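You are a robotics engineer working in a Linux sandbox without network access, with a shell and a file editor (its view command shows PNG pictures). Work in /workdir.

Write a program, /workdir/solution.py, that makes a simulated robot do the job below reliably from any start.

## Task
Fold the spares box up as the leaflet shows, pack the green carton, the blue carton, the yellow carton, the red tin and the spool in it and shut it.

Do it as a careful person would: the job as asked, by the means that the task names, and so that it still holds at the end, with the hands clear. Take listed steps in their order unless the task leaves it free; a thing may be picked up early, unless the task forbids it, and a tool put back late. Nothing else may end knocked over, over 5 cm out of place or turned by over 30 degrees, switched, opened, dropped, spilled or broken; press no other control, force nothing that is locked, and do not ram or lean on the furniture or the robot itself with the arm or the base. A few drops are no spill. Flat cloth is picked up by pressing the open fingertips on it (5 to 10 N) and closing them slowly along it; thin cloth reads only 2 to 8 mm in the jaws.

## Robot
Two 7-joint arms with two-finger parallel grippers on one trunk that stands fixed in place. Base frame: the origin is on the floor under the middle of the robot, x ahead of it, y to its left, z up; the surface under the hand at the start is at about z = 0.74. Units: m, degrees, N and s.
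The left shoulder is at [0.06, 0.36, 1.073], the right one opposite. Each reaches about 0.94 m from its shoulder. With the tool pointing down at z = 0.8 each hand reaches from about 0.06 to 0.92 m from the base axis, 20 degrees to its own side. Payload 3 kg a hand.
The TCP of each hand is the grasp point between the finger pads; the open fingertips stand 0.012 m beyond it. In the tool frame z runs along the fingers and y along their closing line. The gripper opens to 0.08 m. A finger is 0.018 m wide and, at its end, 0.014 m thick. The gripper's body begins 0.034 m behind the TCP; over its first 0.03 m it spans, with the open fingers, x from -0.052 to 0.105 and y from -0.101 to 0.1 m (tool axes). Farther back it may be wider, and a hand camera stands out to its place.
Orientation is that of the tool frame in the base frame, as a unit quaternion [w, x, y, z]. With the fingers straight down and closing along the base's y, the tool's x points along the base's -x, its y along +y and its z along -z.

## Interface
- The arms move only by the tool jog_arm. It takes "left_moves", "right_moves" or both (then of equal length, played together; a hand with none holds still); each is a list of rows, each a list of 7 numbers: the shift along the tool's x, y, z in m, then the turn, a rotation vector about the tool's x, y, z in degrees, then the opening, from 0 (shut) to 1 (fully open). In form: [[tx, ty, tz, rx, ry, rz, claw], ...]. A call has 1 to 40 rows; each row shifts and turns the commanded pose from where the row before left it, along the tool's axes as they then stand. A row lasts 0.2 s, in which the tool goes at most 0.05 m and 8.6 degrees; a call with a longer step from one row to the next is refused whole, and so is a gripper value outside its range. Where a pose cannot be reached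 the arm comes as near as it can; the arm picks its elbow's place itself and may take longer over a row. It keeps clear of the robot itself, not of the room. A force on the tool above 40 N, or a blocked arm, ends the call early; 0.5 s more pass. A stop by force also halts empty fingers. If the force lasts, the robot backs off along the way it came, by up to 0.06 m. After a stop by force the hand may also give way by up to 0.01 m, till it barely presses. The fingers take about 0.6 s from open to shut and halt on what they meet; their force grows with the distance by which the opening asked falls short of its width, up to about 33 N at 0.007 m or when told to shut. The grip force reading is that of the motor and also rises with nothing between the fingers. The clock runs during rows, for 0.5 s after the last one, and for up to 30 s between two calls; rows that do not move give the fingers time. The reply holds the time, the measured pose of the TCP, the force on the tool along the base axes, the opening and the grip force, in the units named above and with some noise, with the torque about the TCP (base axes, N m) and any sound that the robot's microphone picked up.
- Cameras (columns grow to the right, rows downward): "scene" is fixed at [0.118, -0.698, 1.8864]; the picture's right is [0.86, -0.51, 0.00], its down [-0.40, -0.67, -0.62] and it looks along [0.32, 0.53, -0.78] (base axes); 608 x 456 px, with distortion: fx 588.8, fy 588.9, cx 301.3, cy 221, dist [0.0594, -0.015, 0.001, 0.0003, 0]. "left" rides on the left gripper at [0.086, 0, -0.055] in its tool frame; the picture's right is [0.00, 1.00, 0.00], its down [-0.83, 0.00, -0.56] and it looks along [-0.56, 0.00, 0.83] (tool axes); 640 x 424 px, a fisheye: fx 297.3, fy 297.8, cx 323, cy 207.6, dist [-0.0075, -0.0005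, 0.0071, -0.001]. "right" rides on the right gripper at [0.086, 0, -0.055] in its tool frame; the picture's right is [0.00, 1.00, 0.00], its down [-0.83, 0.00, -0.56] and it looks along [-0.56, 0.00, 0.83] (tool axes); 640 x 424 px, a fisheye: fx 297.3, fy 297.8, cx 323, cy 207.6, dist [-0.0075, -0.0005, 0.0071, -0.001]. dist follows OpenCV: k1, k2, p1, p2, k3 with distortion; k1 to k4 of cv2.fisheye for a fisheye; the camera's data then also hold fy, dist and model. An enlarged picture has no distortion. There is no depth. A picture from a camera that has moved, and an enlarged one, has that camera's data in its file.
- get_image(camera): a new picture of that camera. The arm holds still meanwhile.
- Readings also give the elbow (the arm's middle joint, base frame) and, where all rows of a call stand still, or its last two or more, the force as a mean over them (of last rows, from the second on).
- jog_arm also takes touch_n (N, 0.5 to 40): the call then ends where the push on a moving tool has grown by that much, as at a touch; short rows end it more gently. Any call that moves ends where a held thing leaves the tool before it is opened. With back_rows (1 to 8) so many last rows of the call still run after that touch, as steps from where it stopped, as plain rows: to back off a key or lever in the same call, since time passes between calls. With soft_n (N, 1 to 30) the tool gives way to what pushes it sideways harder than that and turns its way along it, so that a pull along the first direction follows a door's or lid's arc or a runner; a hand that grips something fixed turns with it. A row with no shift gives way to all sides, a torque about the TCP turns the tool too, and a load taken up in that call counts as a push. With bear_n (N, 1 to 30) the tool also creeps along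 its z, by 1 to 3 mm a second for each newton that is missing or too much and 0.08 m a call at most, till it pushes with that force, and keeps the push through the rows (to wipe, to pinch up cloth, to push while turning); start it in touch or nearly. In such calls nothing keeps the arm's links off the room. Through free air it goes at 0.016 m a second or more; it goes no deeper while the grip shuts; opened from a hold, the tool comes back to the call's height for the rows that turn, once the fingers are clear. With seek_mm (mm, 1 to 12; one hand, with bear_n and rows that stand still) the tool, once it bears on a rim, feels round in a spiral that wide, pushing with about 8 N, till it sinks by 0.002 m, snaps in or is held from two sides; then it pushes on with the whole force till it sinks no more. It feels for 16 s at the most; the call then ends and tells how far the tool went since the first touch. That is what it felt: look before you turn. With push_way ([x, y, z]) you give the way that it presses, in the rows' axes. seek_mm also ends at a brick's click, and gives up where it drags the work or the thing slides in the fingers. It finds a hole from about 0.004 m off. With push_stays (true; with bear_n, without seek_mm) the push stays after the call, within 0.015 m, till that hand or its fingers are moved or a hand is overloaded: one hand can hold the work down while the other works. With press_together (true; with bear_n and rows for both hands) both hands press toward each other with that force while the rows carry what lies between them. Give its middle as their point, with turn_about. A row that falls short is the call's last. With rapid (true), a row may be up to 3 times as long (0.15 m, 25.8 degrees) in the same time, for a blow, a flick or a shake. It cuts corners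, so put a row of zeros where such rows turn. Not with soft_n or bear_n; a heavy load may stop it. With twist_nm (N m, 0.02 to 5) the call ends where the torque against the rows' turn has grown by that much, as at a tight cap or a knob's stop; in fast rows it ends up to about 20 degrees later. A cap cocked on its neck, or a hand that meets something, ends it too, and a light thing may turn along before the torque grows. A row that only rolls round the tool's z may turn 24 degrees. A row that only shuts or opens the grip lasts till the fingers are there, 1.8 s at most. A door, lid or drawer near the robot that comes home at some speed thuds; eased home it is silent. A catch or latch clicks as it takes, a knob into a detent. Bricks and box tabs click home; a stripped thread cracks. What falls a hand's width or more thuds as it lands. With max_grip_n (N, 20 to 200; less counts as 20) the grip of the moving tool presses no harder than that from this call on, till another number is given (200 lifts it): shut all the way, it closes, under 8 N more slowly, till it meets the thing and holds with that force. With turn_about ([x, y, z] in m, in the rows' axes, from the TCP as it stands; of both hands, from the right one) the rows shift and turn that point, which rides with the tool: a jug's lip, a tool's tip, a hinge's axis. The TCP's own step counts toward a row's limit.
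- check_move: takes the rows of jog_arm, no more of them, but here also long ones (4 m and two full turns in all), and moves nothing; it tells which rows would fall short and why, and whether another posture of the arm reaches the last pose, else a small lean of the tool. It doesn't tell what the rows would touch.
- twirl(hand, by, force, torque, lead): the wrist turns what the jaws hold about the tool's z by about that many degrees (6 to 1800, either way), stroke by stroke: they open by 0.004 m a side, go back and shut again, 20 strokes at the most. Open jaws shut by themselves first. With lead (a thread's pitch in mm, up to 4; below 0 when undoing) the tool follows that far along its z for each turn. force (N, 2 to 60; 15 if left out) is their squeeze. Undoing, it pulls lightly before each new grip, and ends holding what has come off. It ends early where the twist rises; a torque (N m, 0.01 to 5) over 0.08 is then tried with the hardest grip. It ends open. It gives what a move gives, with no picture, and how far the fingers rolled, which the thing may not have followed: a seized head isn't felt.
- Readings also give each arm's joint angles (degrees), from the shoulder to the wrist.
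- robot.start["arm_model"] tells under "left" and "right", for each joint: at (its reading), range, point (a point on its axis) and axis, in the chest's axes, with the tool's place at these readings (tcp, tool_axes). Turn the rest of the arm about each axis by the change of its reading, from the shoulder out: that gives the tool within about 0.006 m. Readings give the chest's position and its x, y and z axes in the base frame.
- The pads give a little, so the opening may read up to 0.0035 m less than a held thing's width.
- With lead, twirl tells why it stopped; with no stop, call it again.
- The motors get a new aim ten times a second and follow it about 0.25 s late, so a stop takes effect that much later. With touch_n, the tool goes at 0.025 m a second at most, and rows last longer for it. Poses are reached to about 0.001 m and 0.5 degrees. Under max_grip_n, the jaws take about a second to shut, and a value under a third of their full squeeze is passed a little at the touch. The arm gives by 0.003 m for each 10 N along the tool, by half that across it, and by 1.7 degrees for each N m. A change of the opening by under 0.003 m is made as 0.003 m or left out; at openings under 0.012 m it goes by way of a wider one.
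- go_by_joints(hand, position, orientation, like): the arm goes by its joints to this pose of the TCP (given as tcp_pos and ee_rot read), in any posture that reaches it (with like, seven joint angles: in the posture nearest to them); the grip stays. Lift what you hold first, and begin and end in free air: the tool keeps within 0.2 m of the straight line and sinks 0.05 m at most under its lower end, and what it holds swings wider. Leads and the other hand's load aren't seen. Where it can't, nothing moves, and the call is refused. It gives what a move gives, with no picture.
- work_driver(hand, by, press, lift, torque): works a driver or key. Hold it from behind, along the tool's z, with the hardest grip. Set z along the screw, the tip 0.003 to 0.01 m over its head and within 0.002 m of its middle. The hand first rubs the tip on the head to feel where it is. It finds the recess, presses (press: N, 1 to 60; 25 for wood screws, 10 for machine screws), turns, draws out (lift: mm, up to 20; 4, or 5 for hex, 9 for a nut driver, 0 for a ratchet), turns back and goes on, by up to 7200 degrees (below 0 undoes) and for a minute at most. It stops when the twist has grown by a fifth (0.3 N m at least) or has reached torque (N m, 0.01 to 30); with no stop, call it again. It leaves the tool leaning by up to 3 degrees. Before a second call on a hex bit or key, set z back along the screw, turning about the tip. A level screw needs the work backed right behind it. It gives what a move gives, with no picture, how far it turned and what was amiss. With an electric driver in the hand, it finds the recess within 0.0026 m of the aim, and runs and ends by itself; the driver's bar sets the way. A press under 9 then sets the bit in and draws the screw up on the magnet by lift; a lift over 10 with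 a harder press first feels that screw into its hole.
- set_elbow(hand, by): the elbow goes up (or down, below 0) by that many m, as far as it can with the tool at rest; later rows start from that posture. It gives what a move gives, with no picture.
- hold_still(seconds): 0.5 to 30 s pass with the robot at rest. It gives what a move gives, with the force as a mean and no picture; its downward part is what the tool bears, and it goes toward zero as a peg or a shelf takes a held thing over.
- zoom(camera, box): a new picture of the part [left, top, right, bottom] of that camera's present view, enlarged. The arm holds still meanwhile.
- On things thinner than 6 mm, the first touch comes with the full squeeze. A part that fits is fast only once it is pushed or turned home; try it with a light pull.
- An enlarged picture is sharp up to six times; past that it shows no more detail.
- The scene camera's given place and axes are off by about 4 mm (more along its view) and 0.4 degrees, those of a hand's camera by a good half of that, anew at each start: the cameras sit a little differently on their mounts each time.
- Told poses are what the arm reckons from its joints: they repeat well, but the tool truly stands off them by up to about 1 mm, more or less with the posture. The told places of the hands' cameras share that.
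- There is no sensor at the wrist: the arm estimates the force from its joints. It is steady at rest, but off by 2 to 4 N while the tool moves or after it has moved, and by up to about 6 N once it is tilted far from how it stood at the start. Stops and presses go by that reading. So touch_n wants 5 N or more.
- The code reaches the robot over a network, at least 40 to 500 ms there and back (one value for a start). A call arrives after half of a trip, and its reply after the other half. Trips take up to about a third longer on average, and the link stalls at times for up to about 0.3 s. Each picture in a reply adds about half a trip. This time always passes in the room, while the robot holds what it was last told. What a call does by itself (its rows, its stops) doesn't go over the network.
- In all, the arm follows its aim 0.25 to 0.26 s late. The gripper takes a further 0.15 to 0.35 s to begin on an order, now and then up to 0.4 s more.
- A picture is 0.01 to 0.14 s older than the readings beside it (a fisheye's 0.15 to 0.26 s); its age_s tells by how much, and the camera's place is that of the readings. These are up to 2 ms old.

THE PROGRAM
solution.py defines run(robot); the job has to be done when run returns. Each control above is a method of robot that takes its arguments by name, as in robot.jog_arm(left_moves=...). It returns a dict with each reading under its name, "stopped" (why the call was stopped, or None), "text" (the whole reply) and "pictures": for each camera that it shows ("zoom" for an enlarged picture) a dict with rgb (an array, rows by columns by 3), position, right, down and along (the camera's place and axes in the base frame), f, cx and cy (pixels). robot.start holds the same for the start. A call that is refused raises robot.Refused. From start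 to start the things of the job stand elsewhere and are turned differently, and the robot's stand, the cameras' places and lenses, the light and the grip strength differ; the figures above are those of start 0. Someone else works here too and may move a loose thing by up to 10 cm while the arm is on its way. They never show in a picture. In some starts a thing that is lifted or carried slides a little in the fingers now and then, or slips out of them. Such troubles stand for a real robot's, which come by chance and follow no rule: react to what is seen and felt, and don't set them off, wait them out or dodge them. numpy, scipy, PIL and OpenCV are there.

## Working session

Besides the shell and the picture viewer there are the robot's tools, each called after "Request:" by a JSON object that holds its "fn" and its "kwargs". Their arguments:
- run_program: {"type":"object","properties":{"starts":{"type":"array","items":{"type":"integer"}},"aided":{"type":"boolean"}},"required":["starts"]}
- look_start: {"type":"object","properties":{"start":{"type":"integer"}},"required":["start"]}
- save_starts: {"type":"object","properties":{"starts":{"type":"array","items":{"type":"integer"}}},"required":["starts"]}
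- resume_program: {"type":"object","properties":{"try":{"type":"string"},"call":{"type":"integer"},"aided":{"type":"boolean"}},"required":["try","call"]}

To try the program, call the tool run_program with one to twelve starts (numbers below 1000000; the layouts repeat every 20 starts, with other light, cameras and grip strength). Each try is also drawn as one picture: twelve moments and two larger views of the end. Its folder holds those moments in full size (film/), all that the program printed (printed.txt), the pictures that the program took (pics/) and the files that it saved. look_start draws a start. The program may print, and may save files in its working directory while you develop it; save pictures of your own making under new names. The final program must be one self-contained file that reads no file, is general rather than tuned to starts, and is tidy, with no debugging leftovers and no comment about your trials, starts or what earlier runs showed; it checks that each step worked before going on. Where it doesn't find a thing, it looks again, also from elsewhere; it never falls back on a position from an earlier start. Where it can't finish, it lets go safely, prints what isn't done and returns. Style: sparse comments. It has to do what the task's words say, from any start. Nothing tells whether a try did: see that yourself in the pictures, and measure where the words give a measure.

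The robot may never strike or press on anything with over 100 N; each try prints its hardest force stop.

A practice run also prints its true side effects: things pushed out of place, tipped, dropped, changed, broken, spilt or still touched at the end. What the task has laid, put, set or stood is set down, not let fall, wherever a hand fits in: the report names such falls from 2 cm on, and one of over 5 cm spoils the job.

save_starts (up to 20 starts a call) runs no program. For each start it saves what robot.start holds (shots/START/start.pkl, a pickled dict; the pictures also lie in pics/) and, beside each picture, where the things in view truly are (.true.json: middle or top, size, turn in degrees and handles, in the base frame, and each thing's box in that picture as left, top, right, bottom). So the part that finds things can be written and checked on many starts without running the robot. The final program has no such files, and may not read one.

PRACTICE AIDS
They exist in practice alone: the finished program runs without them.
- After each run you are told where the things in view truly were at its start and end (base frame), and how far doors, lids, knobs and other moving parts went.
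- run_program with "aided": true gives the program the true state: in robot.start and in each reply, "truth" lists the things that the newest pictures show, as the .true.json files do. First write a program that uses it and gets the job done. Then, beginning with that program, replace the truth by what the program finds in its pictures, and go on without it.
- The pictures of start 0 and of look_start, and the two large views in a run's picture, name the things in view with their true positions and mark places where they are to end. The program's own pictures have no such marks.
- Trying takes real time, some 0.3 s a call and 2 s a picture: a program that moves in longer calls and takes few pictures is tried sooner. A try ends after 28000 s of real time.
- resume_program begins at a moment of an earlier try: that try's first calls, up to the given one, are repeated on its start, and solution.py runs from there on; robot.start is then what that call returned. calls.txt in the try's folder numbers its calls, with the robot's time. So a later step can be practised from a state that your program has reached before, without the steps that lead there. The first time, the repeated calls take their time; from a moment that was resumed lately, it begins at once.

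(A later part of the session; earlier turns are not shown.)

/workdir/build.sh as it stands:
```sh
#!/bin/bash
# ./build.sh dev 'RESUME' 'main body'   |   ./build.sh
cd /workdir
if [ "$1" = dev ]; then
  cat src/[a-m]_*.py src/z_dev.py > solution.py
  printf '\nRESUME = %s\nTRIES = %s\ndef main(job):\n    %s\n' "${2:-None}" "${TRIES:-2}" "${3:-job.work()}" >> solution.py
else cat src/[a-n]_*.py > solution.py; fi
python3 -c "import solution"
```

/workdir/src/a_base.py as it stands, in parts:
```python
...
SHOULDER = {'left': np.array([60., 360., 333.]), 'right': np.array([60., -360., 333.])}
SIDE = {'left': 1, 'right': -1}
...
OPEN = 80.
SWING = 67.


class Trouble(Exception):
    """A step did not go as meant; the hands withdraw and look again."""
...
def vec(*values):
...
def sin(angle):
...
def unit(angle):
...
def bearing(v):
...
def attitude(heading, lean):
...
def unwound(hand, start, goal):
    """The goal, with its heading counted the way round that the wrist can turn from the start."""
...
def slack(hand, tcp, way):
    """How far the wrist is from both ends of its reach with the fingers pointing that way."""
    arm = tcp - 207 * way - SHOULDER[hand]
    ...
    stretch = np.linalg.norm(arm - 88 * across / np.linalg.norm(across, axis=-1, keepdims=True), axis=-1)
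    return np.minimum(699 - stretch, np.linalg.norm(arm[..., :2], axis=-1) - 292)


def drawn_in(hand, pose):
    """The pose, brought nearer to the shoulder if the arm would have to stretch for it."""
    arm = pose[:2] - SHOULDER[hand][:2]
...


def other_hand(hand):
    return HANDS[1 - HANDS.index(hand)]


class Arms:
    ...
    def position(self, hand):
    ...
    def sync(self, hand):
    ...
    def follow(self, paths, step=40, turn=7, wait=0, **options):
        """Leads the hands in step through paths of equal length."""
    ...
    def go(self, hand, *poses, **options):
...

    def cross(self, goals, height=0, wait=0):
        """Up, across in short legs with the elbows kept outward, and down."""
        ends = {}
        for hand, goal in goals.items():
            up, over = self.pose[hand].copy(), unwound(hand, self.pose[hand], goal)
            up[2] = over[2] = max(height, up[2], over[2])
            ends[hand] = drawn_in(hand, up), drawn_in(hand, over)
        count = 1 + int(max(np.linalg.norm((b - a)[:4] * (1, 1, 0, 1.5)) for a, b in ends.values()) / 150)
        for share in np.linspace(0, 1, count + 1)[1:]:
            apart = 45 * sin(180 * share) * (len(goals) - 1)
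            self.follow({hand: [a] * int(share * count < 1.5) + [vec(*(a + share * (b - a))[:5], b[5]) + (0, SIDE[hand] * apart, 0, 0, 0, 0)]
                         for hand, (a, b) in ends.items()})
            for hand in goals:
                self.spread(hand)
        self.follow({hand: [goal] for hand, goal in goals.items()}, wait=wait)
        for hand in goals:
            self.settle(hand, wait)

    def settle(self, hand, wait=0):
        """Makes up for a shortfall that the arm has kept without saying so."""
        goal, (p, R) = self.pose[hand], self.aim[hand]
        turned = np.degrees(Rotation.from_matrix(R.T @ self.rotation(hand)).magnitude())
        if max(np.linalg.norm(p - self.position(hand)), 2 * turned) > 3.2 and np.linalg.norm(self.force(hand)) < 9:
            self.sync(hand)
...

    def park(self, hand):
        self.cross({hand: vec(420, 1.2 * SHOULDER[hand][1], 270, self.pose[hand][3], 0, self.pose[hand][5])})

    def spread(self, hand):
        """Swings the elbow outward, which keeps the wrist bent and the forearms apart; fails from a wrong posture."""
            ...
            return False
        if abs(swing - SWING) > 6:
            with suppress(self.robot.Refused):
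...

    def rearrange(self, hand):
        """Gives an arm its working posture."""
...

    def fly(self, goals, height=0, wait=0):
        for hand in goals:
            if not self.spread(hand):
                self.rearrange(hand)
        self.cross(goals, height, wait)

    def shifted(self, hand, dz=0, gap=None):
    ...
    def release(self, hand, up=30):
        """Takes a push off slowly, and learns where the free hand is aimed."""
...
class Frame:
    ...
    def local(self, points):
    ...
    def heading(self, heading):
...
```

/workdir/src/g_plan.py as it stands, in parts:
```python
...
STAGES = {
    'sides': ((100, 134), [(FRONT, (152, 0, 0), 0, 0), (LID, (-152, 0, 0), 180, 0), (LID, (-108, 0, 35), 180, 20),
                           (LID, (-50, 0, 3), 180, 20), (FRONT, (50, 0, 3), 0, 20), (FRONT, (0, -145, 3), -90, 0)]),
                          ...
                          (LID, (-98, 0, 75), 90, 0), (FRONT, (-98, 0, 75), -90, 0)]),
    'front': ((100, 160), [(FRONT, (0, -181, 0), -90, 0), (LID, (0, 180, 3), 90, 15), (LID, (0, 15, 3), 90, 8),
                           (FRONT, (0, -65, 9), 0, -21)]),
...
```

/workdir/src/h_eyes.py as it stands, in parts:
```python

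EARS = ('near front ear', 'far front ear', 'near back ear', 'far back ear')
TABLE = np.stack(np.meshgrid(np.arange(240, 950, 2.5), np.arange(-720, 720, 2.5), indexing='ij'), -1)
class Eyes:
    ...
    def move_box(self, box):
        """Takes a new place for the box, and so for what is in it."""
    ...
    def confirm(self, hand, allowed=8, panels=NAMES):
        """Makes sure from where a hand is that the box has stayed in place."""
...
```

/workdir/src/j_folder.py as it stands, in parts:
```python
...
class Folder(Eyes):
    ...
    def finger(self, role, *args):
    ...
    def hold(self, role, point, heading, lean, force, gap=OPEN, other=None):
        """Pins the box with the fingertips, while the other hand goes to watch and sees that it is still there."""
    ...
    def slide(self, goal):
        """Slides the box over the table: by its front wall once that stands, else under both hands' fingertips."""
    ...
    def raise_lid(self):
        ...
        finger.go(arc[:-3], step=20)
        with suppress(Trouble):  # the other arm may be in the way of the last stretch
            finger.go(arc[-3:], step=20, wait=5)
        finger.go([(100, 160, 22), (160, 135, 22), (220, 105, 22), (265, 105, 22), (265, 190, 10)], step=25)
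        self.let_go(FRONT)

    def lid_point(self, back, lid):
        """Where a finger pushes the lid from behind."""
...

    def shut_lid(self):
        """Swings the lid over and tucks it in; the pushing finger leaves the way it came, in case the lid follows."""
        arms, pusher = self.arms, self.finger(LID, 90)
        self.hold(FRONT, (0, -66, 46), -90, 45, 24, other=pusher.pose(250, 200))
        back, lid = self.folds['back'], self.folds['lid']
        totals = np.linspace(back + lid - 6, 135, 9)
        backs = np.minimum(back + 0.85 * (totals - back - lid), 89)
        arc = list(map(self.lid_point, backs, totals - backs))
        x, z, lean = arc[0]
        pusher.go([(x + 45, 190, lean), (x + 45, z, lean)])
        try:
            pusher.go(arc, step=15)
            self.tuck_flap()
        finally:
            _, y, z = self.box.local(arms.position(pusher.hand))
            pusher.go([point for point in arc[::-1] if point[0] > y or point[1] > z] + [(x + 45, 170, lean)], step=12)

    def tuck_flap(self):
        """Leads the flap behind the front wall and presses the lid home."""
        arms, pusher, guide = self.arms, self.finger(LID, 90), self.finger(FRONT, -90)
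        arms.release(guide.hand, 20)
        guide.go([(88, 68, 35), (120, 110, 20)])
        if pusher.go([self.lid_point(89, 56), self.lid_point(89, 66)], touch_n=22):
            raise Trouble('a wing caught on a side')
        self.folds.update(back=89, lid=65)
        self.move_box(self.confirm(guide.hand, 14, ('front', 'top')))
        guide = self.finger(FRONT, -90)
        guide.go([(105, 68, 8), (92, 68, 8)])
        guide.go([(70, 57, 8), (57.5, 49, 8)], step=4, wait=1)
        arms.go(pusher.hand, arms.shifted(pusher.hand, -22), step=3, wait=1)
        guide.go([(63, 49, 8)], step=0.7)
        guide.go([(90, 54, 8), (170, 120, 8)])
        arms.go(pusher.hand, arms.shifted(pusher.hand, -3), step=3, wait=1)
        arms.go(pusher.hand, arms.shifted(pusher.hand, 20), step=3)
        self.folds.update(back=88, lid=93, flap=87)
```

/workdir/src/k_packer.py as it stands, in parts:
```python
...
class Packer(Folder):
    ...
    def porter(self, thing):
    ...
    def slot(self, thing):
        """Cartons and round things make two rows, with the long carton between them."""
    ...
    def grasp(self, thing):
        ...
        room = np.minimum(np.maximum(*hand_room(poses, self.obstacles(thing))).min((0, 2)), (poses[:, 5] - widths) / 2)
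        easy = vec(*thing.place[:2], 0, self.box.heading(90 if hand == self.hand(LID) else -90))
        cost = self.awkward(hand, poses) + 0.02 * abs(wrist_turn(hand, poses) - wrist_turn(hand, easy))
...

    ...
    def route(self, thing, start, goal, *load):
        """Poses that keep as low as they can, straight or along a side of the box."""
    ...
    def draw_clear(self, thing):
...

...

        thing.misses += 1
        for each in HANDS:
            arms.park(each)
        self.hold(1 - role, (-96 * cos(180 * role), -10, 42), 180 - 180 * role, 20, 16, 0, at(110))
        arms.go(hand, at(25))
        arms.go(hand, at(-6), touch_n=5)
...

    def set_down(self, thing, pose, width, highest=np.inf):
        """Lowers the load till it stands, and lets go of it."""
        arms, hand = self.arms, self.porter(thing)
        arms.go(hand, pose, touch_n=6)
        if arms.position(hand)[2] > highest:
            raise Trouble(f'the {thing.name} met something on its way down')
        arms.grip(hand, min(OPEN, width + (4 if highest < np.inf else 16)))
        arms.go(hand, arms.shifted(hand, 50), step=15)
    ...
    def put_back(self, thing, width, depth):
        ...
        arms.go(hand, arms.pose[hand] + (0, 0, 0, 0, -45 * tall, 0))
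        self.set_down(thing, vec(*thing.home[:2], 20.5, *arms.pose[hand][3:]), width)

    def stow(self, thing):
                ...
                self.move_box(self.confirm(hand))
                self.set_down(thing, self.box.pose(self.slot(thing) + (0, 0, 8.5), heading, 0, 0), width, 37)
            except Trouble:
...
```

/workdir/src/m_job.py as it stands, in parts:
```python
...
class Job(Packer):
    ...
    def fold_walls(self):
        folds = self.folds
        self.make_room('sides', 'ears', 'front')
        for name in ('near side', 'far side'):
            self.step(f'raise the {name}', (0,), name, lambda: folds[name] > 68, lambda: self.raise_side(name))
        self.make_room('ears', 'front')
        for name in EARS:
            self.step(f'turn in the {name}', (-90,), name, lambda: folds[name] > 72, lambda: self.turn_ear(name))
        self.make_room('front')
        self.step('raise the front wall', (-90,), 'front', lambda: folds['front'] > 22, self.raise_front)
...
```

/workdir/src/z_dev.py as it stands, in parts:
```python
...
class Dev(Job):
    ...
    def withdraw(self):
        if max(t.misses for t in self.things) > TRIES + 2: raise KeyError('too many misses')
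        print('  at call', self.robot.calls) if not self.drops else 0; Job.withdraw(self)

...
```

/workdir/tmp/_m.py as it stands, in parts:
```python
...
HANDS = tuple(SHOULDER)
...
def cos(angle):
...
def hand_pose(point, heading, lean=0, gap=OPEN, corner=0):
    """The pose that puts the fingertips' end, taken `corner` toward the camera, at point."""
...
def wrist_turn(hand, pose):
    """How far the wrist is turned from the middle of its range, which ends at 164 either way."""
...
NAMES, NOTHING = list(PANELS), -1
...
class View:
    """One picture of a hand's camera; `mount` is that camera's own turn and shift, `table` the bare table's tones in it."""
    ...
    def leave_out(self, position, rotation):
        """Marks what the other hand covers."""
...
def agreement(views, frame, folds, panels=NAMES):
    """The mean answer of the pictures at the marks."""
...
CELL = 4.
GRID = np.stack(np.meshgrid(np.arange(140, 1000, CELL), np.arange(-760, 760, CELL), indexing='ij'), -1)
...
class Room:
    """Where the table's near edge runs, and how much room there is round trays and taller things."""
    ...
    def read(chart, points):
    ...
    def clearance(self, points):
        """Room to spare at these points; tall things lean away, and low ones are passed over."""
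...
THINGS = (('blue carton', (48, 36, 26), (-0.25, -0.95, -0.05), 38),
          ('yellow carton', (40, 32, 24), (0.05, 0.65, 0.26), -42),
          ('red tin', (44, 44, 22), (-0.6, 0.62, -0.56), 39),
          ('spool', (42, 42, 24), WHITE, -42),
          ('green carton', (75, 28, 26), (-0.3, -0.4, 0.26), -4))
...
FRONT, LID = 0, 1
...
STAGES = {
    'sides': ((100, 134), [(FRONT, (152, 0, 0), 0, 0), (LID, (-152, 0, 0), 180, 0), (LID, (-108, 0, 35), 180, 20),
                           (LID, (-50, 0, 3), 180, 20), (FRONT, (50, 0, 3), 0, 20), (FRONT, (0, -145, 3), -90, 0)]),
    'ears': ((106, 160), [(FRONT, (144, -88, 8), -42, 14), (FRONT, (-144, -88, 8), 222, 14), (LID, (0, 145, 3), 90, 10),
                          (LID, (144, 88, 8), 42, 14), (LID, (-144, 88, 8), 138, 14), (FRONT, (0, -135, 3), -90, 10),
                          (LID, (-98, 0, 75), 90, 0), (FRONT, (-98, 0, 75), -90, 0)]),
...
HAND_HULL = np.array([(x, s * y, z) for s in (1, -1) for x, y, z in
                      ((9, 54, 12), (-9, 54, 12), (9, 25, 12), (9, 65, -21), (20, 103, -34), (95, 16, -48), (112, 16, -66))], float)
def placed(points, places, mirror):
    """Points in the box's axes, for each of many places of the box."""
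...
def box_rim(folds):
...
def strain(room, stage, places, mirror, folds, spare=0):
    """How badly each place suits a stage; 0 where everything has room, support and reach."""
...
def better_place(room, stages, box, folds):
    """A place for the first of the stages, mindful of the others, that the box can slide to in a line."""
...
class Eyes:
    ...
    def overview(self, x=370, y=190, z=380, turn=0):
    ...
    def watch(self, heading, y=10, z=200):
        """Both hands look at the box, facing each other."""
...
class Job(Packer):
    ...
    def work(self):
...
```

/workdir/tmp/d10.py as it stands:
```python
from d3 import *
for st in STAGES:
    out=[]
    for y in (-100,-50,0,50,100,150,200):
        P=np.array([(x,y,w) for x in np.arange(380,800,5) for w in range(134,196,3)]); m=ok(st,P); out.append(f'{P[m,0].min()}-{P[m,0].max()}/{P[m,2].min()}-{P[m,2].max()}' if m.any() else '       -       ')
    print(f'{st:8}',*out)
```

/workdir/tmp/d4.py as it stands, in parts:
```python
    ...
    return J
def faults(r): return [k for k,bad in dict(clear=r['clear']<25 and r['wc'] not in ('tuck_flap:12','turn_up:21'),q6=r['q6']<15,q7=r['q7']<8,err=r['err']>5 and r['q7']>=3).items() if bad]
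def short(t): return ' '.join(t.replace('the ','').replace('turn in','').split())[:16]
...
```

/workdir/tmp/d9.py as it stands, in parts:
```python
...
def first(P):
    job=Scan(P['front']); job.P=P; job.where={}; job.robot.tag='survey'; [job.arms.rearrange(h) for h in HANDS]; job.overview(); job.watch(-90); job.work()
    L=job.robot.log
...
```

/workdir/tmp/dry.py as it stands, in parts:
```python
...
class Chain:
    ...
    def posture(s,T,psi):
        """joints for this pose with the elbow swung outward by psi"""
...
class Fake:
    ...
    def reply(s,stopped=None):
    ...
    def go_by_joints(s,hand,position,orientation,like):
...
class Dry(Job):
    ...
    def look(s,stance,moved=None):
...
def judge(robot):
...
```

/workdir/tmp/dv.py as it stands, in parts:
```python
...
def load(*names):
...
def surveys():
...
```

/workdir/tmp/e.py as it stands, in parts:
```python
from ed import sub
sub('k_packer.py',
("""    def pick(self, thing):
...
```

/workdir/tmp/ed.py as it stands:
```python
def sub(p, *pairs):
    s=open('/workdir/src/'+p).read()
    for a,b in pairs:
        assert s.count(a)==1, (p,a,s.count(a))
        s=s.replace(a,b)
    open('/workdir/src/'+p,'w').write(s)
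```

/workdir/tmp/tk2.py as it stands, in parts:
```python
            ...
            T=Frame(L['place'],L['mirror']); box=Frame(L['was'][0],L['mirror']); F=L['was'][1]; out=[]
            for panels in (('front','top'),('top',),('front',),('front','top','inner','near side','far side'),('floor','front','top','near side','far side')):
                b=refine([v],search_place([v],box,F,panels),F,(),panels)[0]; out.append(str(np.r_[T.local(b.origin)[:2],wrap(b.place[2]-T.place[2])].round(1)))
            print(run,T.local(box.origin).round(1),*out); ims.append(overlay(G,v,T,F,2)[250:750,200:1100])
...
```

```bash
cd /workdir/tmp; export OPENBLAS_NUM_THREADS=1; python3 - <<'E'
from ed import sub
s=open('/workdir/src/a_base.py').read()
a=s.index("def drawn_in("); b=s.index("def other_hand(")
s=s[:a]+'''def eased(hand, pose):
    """The pose, shifted along the arm if that would have to stretch or cramp for it."""
    arm = pose[:2] - SHOULDER[hand][:2]
    missing = max(0, 8 - slack(hand, pose[:3], attitude(*pose[3:5])[:, 2])) * np.sign(np.linalg.norm(arm) - 520)
    return vec(*pose[:2] - missing * unit(bearing(arm)), *pose[2:])


'''+s[b:]
a=s.index("    def cross(self"); b=s.index("    def settle(self")
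s=s[:a]+'''    def cross(self, goals, height=0, wait=0):
        """Up, across in short legs that keep the hands apart and the elbows outward, and down."""
        starts, legs = {}, {}
        for hand, goal in goals.items():
            up, over = self.pose[hand].copy(), unwound(hand, self.pose[hand], goal)
            up[2] = over[2] = max(height, up[2], over[2])
            starts[hand], legs[hand] = up, over - up
        count = 1 + int(max(np.linalg.norm(leg[:4] * (1, 1, 0, 1.5)) for leg in legs.values()) / 150)

        def at(hand, share):
            pose = starts[hand] + legs[hand] * (*[share] * 5, share > 0)
            pose[1] += SIDE[hand] * 45 * sin(180 * share) * (len(goals) - 1)
            return eased(hand, pose)

        for i in range(count):
            self.follow({hand: [at(hand, 0)] * (i == 0) + [at(hand, (i + 1) / count)] for hand in goals})
            for hand in goals:
                self.spread(hand)
        self.follow({hand: [goal] for hand, goal in goals.items()}, wait=wait)
        for hand in goals:
            self.settle(hand, wait)

'''+s[b:]
a=s.index("    def rearrange(self"); b=s.index("    def fly(self")
s=s[:a]+'''    def rearrange(self, hand, like):
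        """Parks an arm and gives it that posture."""
        self.park(hand, 130 * SIDE[hand])
        with suppress(self.robot.Refused):
            self.reply = self.robot.go_by_joints(hand=hand, position=self.reply[hand + '_tcp_pos'],
                                                 orientation=self.reply[hand + '_ee_rot'], like=like)
        self.sync(hand)

'''+s[b:]
open('/workdir/src/a_base.py','w').write(s)
sub('a_base.py',("self.rearrange(hand)\n","self.rearrange(hand, ELBOW_OUT)\n"),("SWING = 67.\n","SWING = 67.\nELBOW_OUT, ELBOW_UP = [-125, 70, 116, 151, -60, 84, -20], [-11, -30, 0, 155, 0, 55, -61]\n"),
("""    def park(self, hand):
        self.cross({hand: vec(420, 1.2 * SHOULDER[hand][1], 270, self.pose[hand][3], 0, self.pose[hand][5])})
""","""    def park(self, hand, heading=None):
        self.cross({hand: vec(430, 430 * SIDE[hand], 270, heading or self.pose[hand][3], 0, self.pose[hand][5])})
"""),("axis=-1) - 292)","axis=-1) - 342)"),("abs(swing - SWING) > 6","abs(swing - SWING) > 7"))
sub('h_eyes.py',("drawn_in(","eased("))
sub('m_job.py',("""            with suppress(Trouble):
                self.arms.release(hand, 25)
                self.arms.go(hand, self.arms.shifted(hand, 60) + (0, SHOULDER[hand][1] / 12, 0, 0, 0, 0))
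""","""            with suppress(Trouble):
                self.arms.release(hand, 25)
            with suppress(Trouble):
                away = vec(0, 30 * SIDE[hand], 60, 0, 0, 0) * (self.arms.pose[hand][2] < 300)
                self.arms.go(hand, eased(hand, self.arms.pose[hand] + away))
"""))
sub('k_packer.py',("easy = vec(*thing.place[:2], 0, self.box.heading(","easy = vec(*self.box.origin, self.box.heading("),
("""        thing.misses += 1
        arms.go(hand, *self.route(thing, arms.pose[hand], above), above)
""","""        thing.misses += 1
        if min(np.linalg.norm(place[:2] - SHOULDER[hand][:2]) for place in (pose, thing.home)) < 348:
            arms.rearrange(hand, ELBOW_UP)
        arms.go(hand, *self.route(thing, arms.pose[hand], above), above)
"""),
('''    def set_down(self, thing, pose, width, highest=np.inf):
        """Lowers the load till it stands, and lets go of it."""
        arms, hand = self.arms, self.porter(thing)
        arms.go(hand, pose, touch_n=6)
        if arms.position(hand)[2] > highest:
            raise Trouble(f'the {thing.name} met something on its way down')
''','''    def set_down(self, thing, poses, width, highest=np.inf):
        """Lowers the load at the first of the poses where it gets all the way down, and lets go of it."""
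        arms, hand = self.arms, self.porter(thing)
        for pose in poses:
            arms.go(hand, vec(*pose[:2], *arms.pose[hand][2:]), pose, touch_n=6)
            if arms.position(hand)[2] < highest:
                break
            arms.go(hand, arms.shifted(hand, 8))
        else:
            raise Trouble(f'the {thing.name} met something on its way down')
'''),("self.set_down(thing, vec(*thing.home[:2], 20.5, *arms.pose[hand][3:]), width)","self.set_down(thing, [vec(*thing.home[:2], 20.5, *arms.pose[hand][3:])], width)"),
("self.set_down(thing, self.box.pose(self.slot(thing) + (0, 0, 8.5), heading, 0, 0), width, 37)",
 "self.set_down(thing, [self.box.pose(self.slot(thing) + (x, 0, 8.5), heading, 0, 0) for x in (0, -2.5, 2.5)], width, 37)"))
s=open('/workdir/src/j_folder.py').read()
a=s.index("    def shut_lid(self")
s=s[:a]+'''    def shut_lid(self):
        """Swings the lid over and tucks it in; the pushing finger leaves the way it came, in case the lid follows."""
        arms, pusher, guide = self.arms, self.finger(LID, 90), self.finger(FRONT, -90)
        back, lid = self.folds['back'], self.folds['lid']
        if back + lid > 135:
            arms.fly({guide.hand: guide.pose(120, 110, 20), pusher.hand: pusher.pose(60, 170, 22)})
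            self.tuck_flap()
            return pusher.go([(60, 170, 22), (200, 190, 10)], step=15)
        self.hold(FRONT, (0, -66, 46), -90, 45, 24, other=pusher.pose(250, 200))
        totals = np.linspace(back + lid - 6, 135, 9)
        backs = np.minimum(back + 0.85 * (totals - back - lid), 89)
        arc = list(map(self.lid_point, backs, totals - backs))
        x, z, lean = arc[0]
        pusher.go([(x + 45, 190, lean), (x + 45, z, lean)])
        try:
            pusher.go(arc, step=15)
            arms.release(guide.hand, 20)
            guide.go([(88, 68, 35), (120, 110, 20)])
            self.tuck_flap()
        finally:
            _, y, z = self.box.local(arms.position(pusher.hand))
            pusher.go([point for point in arc[::-1] if point[0] > y or point[1] > z] + [(x + 45, 170, lean)], step=12)

    def tuck_flap(self):
        """Leads the flap behind the front wall, deeper if it lands on it, and presses the lid home."""
        arms, hand = self.arms, self.hand(LID)
        if self.finger(LID, 90).go([self.lid_point(89, 56), self.lid_point(89, 66)], touch_n=22):
            raise Trouble('a wing caught on a side')
        self.folds.update(back=89, lid=65)
        self.move_box(self.confirm(self.hand(FRONT), 14, ('front',)))
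        guide, ready = self.finger(FRONT, -90), arms.pose[hand]
        guide.go([(105, 68, 8), (92, 68, 8)])
        for reach in (57.5, 54.5, 51.5):
            guide.go([(70, 57, 8), (reach, 49, 8)], step=4, wait=1)
            arms.go(hand, arms.shifted(hand, -22), step=3, wait=1)
            guide.go([(63, 49, 8)], step=0.7, wait=1)
            if arms.position(hand)[2] < 66:
                break
            arms.go(hand, ready, step=3)
        else:
            raise Trouble('the flap did not go in')
        guide.go([(90, 54, 8), (170, 120, 8)])
        arms.go(hand, arms.shifted(hand, -3), step=3, wait=1)
        arms.go(hand, arms.shifted(hand, 20), step=3)
        self.folds.update(back=88, lid=93, flap=87)
'''
open('/workdir/src/j_folder.py','w').write(s)
for f in ('dry.py','d4.py','d9.py','d6.py'):
    s=open(f).read().replace("rearrange(h)","rearrange(h,ELBOW_OUT)").replace("tuck_flap:12","tuck_flap:13"); open(f,'w').write(s)
s=open('tk2.py').read().replace("out.append(str(","out.append('%.2f'%agreement([v],b,F,panels)+str(").replace("(('front','top'),('top',),('front',),('front','top','inner','near side','far side'),('floor','front','top','near side','far side'))","(('front',),('front','near side','far side'))"); open('tk2.py','w').write(s)
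E
python3 tk2.py; python3 d10.py; python3 d8.py 150; ls; python3 -c "
from dv import *
for n,D,T in surveys(): print(n,[d['tag'] for d in D],list(D[0])); break"
```

```text
081_start47 [ 1.8 -0.5  0. ] 0.26[ 2.6  0.7 -0. ] 0.33[ 1.4  0.7 -0.1]
091_start61 [1.1 2.1 0. ] 0.32[0.3 2.5 0.2] 0.37[0.6 2.5 0.2]
093_start60 [-0.1 -0.4  0. ] 0.25[-0.1  0.9 -0.4] 0.36[-1.1  0.9 -0.4]
093_start60 [-0.4 -0.9  0. ] 0.27[-0.5  0.4 -0.3] 0.33[-1.5  0.4 -0.3]
sides    380-675/134-167 380-680/134-170 380-680/134-176 395-665/134-179 435-625/140-182 495-575/146-170 530-530/149-149
ears     545-600/176-188 460-620/143-194 455-615/143-194 485-615/146-194 500-615/149-185 515-600/149-176 525-565/155-164
front    405-655/134-188 385-685/134-191 380-715/134-194 380-735/134-194 380-720/137-194 380-705/140-194 380-660/143-194
wings    380-685/134-155 380-720/134-158 380-745/134-161 380-765/134-164 380-775/134-167 380-780/137-170 395-760/140-173
corners  380-705/134-164 380-690/134-167 380-665/137-173 415-630/143-173 475-595/146-170 515-545/152-167        -       
lid      565-635/140-152 535-670/137-158 500-700/137-164 460-675/140-170 410-640/146-176 390-595/149-179 380-545/155-182
slide sides      err slide:23L 1 x 483-483 y 92-92 yaw 186-186 rel 139-139 [-93, 483, 92, 186, 139]
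raise near side  q7 turn_up:21 3 x 437-457 y 65-101 yaw 177-182 rel 129-133 [2, 451, 78, 181, 133]
near back ear    q7 turn_ear:16 1 x 446-446 y -18--18 yaw 148-148 rel 106-106 [4, 447, -19, 148, 107]
shut lid         c tuck_flap:11 150 x 421-681 y -56-169 yaw 137-175 rel 105-125 [10, 504, 138, 169, 120]
_m.py
d1.py
d10.py
d11.py
d2.py
d3.py
d4.pkl
d4.py
d5.py
d6.py
d7.pkl
d7.py
d8.py
d9.py
dry.py
dv.py
e.py
ed.py
ev.py
hand.png
hand.py
ik.py
jt.py
k1.py
k2.py
leaf.png
link.py
main_probe.txt
ori.py
p1.py
p2.py
rect.png
rect.py
rows.pkl
s.png
s2.png
scenes0.png
scenes1.png
sheet.png
t1.py
t2.py
t3.py
t4.py
t5.py
t6.py
tk.py
tk2.py
top.py
tops.png
tr.sh
v.png
v1.py
v10.py
v11.py
v12.py
v13.py
v14.py
v15.py
v16.py
v2.py
v20.py
v21.py
v3.py
v4.py
v5.py
v6.py
v7.py
v8.py
v9.py
x.png
x_drag.py
z2.py
zone.py
24 ['o1', 'o1', 'o2', 'o2', 'w1', 'w1', 'w2', 'w2'] ['tag', 'hand', 'pic', 'truth', 'p', 'R', 'gap', 'other']
```

```bash
cd /workdir/tmp; export OPENBLAS_NUM_THREADS=1; python3 - <<'E'
from ed import sub
sub('j_folder.py',("14, ('front',)))","14, ('front', 'near side', 'far side')))"))
E
sed -i 's/tuck_flap:13/tuck_flap:11/g' d4.py d8.py; cat > rooms.py <<'E'
from dv import *
import numpy as np
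G=load('a_base','b_model','c_view','d_fit','e_room','f_things','g_plan'); globals().update(G)
out={}
for n,D,T in surveys():
    k=int(n)%20; views=[]
    for d in D:
        if d['tag'] in ('o1','o2'):
            v=View(d['hand'],d['pic'],np.zeros(6),np.zeros(3,np.float32),d['gap']); v.leave_out(*d['other']); views.append(v)
    if len(views)<4: continue
    th=[np.array(T[t[0]]['centre'])*1000 for t in THINGS if t[0] in T]; b=T['spares box']
    out[k]=(Room(views,th).__dict__,vec(b['centre'][0]*1000,b['centre'][1]*1000,b['yaw']),[(t[0],vec(*np.array(T[t[0]]['centre'][:2])*1000,T[t[0]]['yaw'])) for t in THINGS if t[0] in T])
pickle.dump(out,open('rooms.pkl','wb')); print(sorted(out),[round(out[k][0]['edge'][0]) for k in sorted(out)])
E
python3 rooms.py; cat > plan.py <<'E'
from dry import *
import multiprocessing as mp
ROOMS=pickle.load(open('rooms.pkl','rb'))
class Plan(Dry):
    def make_room(s,*stages):
        goal=better_place(s.room,stages,s.box,s.folds)
        if goal is not None:
            s.robot.tag='slide '+stages[0]; s.slide(goal); s.look((-90,)); s.text+=' %s>%d,%d,%d'%(stages[0][:2],*goal.place)
        n=strain(s.room,stages[0],s.box.place[None],s.box.mirror,s.folds)[0]
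        if n>=10: s.text+=f' !{stages[0][:2]}{n:.0f}'
def one(k):
    r,p,th=ROOMS[k]; job=Plan(p,1 if cos(p[2])<0 else -1); job.room=Room.__new__(Room); job.room.__dict__.update(r); job.text='%d: %d,%d,%d'%(k,*p)
    job.robot.tag='survey'; job.overview(540,260,340,10); job.overview(); job.watch(-90); job.work()
    bad=[f"{t[-12:]}:{key}{v[key]:.0f}" for t,v in judge(job.robot).items() for key,b in dict(clear=v['clear']<(9 if 'tuck' in v['wc'] else 20 if 'front wall' in t else 24),q6=v['q6']<15 and t!='survey',q7=v['q7']<5,err=v['err']>5).items() if b]
    return job.text+' '+' '.join(bad)
if __name__=='__main__':
    with mp.Pool(2) as pool: print('\n'.join(pool.map(one,sorted(ROOMS))))
E
time python3 plan.py
```

```text
Traceback (most recent call last):
  File "/workdir/tmp/rooms.py", line 9, in <module>
    v=View(d['hand'],d['pic'],np.zeros(6),np.zeros(3,np.float32),d['gap']); v.leave_out(*d['other']); views.append(v)
                                                                            ~~~~~~~~~~~^^^^^^^^^^^^^
  File "/workdir/tmp/_m.py", line 428, in leave_out
    points = position + np.mgrid[[slice(a, b, 3j) for a, b in zip(low, high)]].reshape(3, -1).T @ rotation.T
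                                                                                                  ^^^^^^^^^^
AttributeError: 'str' object has no attribute 'T'
Traceback (most recent call last):
  File "/workdir/tmp/plan.py", line 3, in <module>
    ROOMS=pickle.load(open('rooms.pkl','rb'))
                      ~~~~^^^^^^^^^^^^^^^^^^
FileNotFoundError: [Errno 2] No such file or directory: 'rooms.pkl'

real	0m0.568s
user	0m0.498s
sys	0m0.060s
```

```bash
cd /workdir/tmp; export OPENBLAS_NUM_THREADS=1; python3 -c "
from dv import *
for n,D,T in surveys(): print(D[0]['other'], D[0]['p']); break"; grep -n "leave_out" t[1-6].py z2.py v2*.py | head -3
```

```text
{'left': (array([369.2, 190.8, 379.4]), array([[-1.,  0.,  0.],
       [ 0.,  1.,  0.],
       [ 0.,  0., -1.]])), 'right': (array([ 369.6, -190.6,  379.9]), array([[-0.999998,  0.      , -0.002   ],
       [ 0.      ,  1.      ,  0.      ],
       [ 0.002   ,  0.      , -0.999998]]))} [369.2 190.8 379.4]
```

```bash
cd /workdir/tmp; export OPENBLAS_NUM_THREADS=1; sed -i "s/v.leave_out(\*d\['other'\])/v.leave_out(*d['other'][other_hand(d['hand'])])/" rooms.py; python3 rooms.py && time python3 plan.py
```

```text
[1, 2, 4, 6, 9, 10, 13, 14, 16, 17, 19] [476, 272, 322, 372, 422, 324, 276, 376, 276, 376, 324]
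1: 690,-70,-178 si>626,-31,-211 ea>556,-6,-193 wi>724,26,-220 li>675,2,-214 
2: 486,154,174 si>506,144,149 ea>527,190,155 !ea1460 fr>527,159,173 wi>478,177,158 
4: 500,117,24 ea>451,30,31 fr>472,83,13 wi>584,-11,31 
6: 597,-31,148 ea>522,-27,158 wi>620,-16,143 
9: 661,50,179 si>558,61,149 wi>656,58,146 
10: 493,60,-176 si>516,29,-193 wi>558,82,-208 
13: 438,39,173 ea>482,8,188 !ea21 fr>482,40,188 wi>538,86,155 
14: 552,31,-176 si>519,7,-217 ea>512,67,-205 wi>603,106,-211 
16: 488,143,-173 si>496,112,-211 ea>510,214,-205 !ea213 fr>545,183,-205 
17: 598,43,-152 si>547,47,-193 wi>610,65,-211 
19: 566,-16,155 ea>516,2,167 wi>572,62,149 
real	0m16.314s
user	0m28.052s
sys	0m2.320s
```

```bash
cd /workdir/tmp; export OPENBLAS_NUM_THREADS=1; cat > plan2.py <<'E'
from plan import *
def parts(room,stage,place,mirror,folds):
    (low,high),poses=STAGES[stage]; places=place[None]; out=[f"rim {room.clearance(placed(box_rim(folds),places,mirror)).min():.0f}"]
    yaw=place[2] if mirror>0 else 180-place[2]
    for role,point,heading,lean in poses:
        tcp,R=hand_pose(vec(*point),heading,lean)[:3],attitude(heading,lean); pts=placed(np.vstack([tcp,tcp+R[:,2],tcp+HAND_HULL@R.T]),places,mirror); hand=HANDS[::mirror][role]
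        m=dict(room=room.clearance(pts[:,2:]).min()-4,slack=slack(hand,pts[:,0],pts[:,1]-pts[:,0])[0],wrist=142-abs(wrist_turn(hand,vec(*pts[0,0],mirror*(yaw+heading)))))
        out+=[f'{"FL"[role]}{point[:2]} {k} {v:.0f}' for k,v in m.items() if v<2]
    return out
F=dict.fromkeys(NAMES[1:],0.); F.update({'near side':83,'far side':83})
for k in (2,13,16):
    r,p,th=ROOMS[k]; room=Room.__new__(Room); room.__dict__.update(r)
    P=np.mgrid[400:640:6.,-150:300:6.,134:200:3.].reshape(3,-1).T; n=strain(room,'ears',P,1,F); i=np.argmin(n)
    print(k,P[i],round(n[i]),(n<10).sum(),parts(room,'ears',P[i],1,F))
ims=[]
for k in (2,13,16):
    r=ROOMS[k][0]; im=np.dstack([(r['tall']<0)*255,(r['low']<0)*160,0*r['low']]).astype(np.uint8); e=int((r['edge'][0]-GRID[0,0,0])/CELL); im[e]=255
    ims.append(cv2.resize(im[::-1,::-1],None,fx=CELL/3,fy=CELL/3,interpolation=0))
print(GRID[0,0],GRID[-1,-1]); cv2.imwrite('x.png',np.hstack(ims))
E
python3 plan2.py
```

```text
2 [526. 192. 155.] 1491 0 ['rim 3', 'F(144, -88) room 1', 'F(-144, -88) room -38', 'L(-144, 88) room 2', 'F(0, -135) room -1']
13 [484.   6. 188.] 22 0 ['rim 0', 'F(144, -88) slack -0', 'F(-144, -88) room -1', 'L(144, 88) slack -3']
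16 [514. 210. 155.] 241 0 ['rim -2', 'F(144, -88) slack 0', 'F(-144, -88) room -12']
[ 140. -760.] [996. 756.]
```

View /workdir/tmp/x.png

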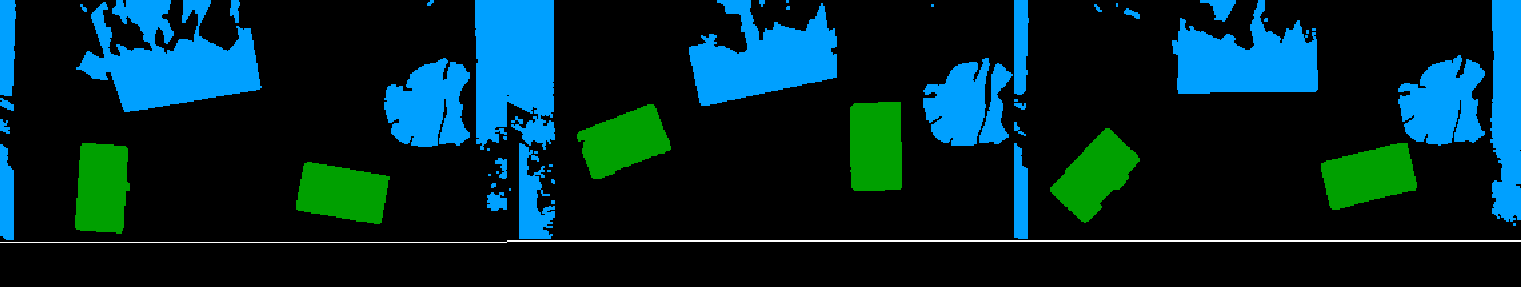

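```bash
cd /workdir/tmp; export OPENBLAS_NUM_THREADS=1; python3 - <<'E'
from ed import sub
s=open('/workdir/src/g_plan.py').read()
a=s.index("    'ears':"); b=s.index("    'front':")
s=s[:a]+'''    'near ears': ((108, 160), [(FRONT, (144, -88, 8), -42, 14), (FRONT, (98, 0, 75), -90, 0), (FRONT, (0, -145, 3), -90, 10),
                               (LID, (144, 88, 8), 42, 14), (LID, (98, 0, 75), 90, 0), (LID, (0, 145, 3), 90, 10)]),
    'far ears': ((106, 160), [(FRONT, (-144, -88, 8), 222, 14), (FRONT, (-98, 0, 75), -90, 0), (FRONT, (0, -145, 3), -90, 10),
                              (LID, (-144, 88, 8), 138, 14), (LID, (-98, 0, 75), 90, 0), (LID, (0, 145, 3), 90, 10)]),
'''+s[b:]
s=s.replace("'sides': ((100, 134)","'sides': ((100, 128)")
open('/workdir/src/g_plan.py','w').write(s)
sub('m_job.py',("self.make_room('sides', 'ears', 'front')","self.make_room('sides', 'near ears', 'far ears', 'front')"),
("""        self.make_room('ears', 'front')
        for name in EARS:
""","""        for name in EARS:
            self.make_room(*['near ears'] * ('near' in name), 'far ears', 'front')
"""))
sub('h_eyes.py',("EARS = ('near front ear', 'far front ear', 'near back ear', 'far back ear')","EARS = ('near front ear', 'near back ear', 'far front ear', 'far back ear')"))
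E
python3 plan.py;  python3 d8.py 150 | grep -v tuck_flap:11
```

```text
1: 690,-70,-178 si>626,-31,-211 fa>556,-6,-193 wi>724,26,-220 li>675,2,-214 
2: 486,154,174 si>506,144,149 ne>569,134,179 fa>408,166,176 wi>478,177,158 
4: 500,117,24 ne>535,100,34 fa>451,118,10 wi>584,-11,31 
6: 597,-31,148 fa>529,-34,164 wi>620,-16,143 
9: 661,50,179 si>558,47,152 wi>656,58,146 
10: 493,60,-176 si>509,36,-199 wi>558,82,-208 
13: 438,39,173 ne>510,29,158 fa>447,61,176 wi>538,86,155 
14: 552,31,-176 si>512,14,-211 fa>484,46,-196 wi>603,106,-211 
16: 488,143,-173 si>475,133,-184 ne>552,137,-199 fa>475,148,-184 wi>496,194,-199 
17: 598,43,-152 si>554,47,-199 wi>610,65,-211 
19: 566,-16,155 fa>516,2,167 wi>572,62,149 
raise near side  q7 turn_up:21 1 x 437-437 y 65-65 yaw 177-177 rel 129-129 [4, 438, 65, 177, 129]
slide near ears  err slide:23R 1 x 541-541 y -39--39 yaw 140-140 rel 106-106 [-212, 542, -40, 141, 107]
near back ear    c turn_ear:22 5 x 640-708 y -59-114 yaw 134-152 rel 107-115 [10, 641, -59, 135, 107]
near back ear    c turn_ear:23 3 x 638-671 y -59-107 yaw 137-144 rel 107-112 [15, 671, 107, 145, 107]
shut lid         q6 hold:10L 1 x 437-437 y 70-70 yaw 172-172 rel 124-124 [15, 438, 70, 173, 124]
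slide sides      err slide:24L 1 x 424-424 y 66-66 yaw 193-193 rel 144-144 [-79, 424, 66, 194, 144]
```

```bash
cd /workdir/tmp; python3 - <<'E'
from ed import sub
sub('g_plan.py',("'near ears': ((108, 160)","'near ears': ((116, 160)"))
sub('z_dev.py',("        if max(t.misses for t in self.things) > TRIES + 2: raise KeyError('too many misses')\n","        self.outs = getattr(self, 'outs', 0) + 1\n        if max(t.misses for t in self.things) > TRIES + 2 or self.outs > 9 and not self.drops: raise KeyError('too many misses')\n"))
E
cd ..; TRIES=3 ./build.sh dev
```

```text
(no output)
```

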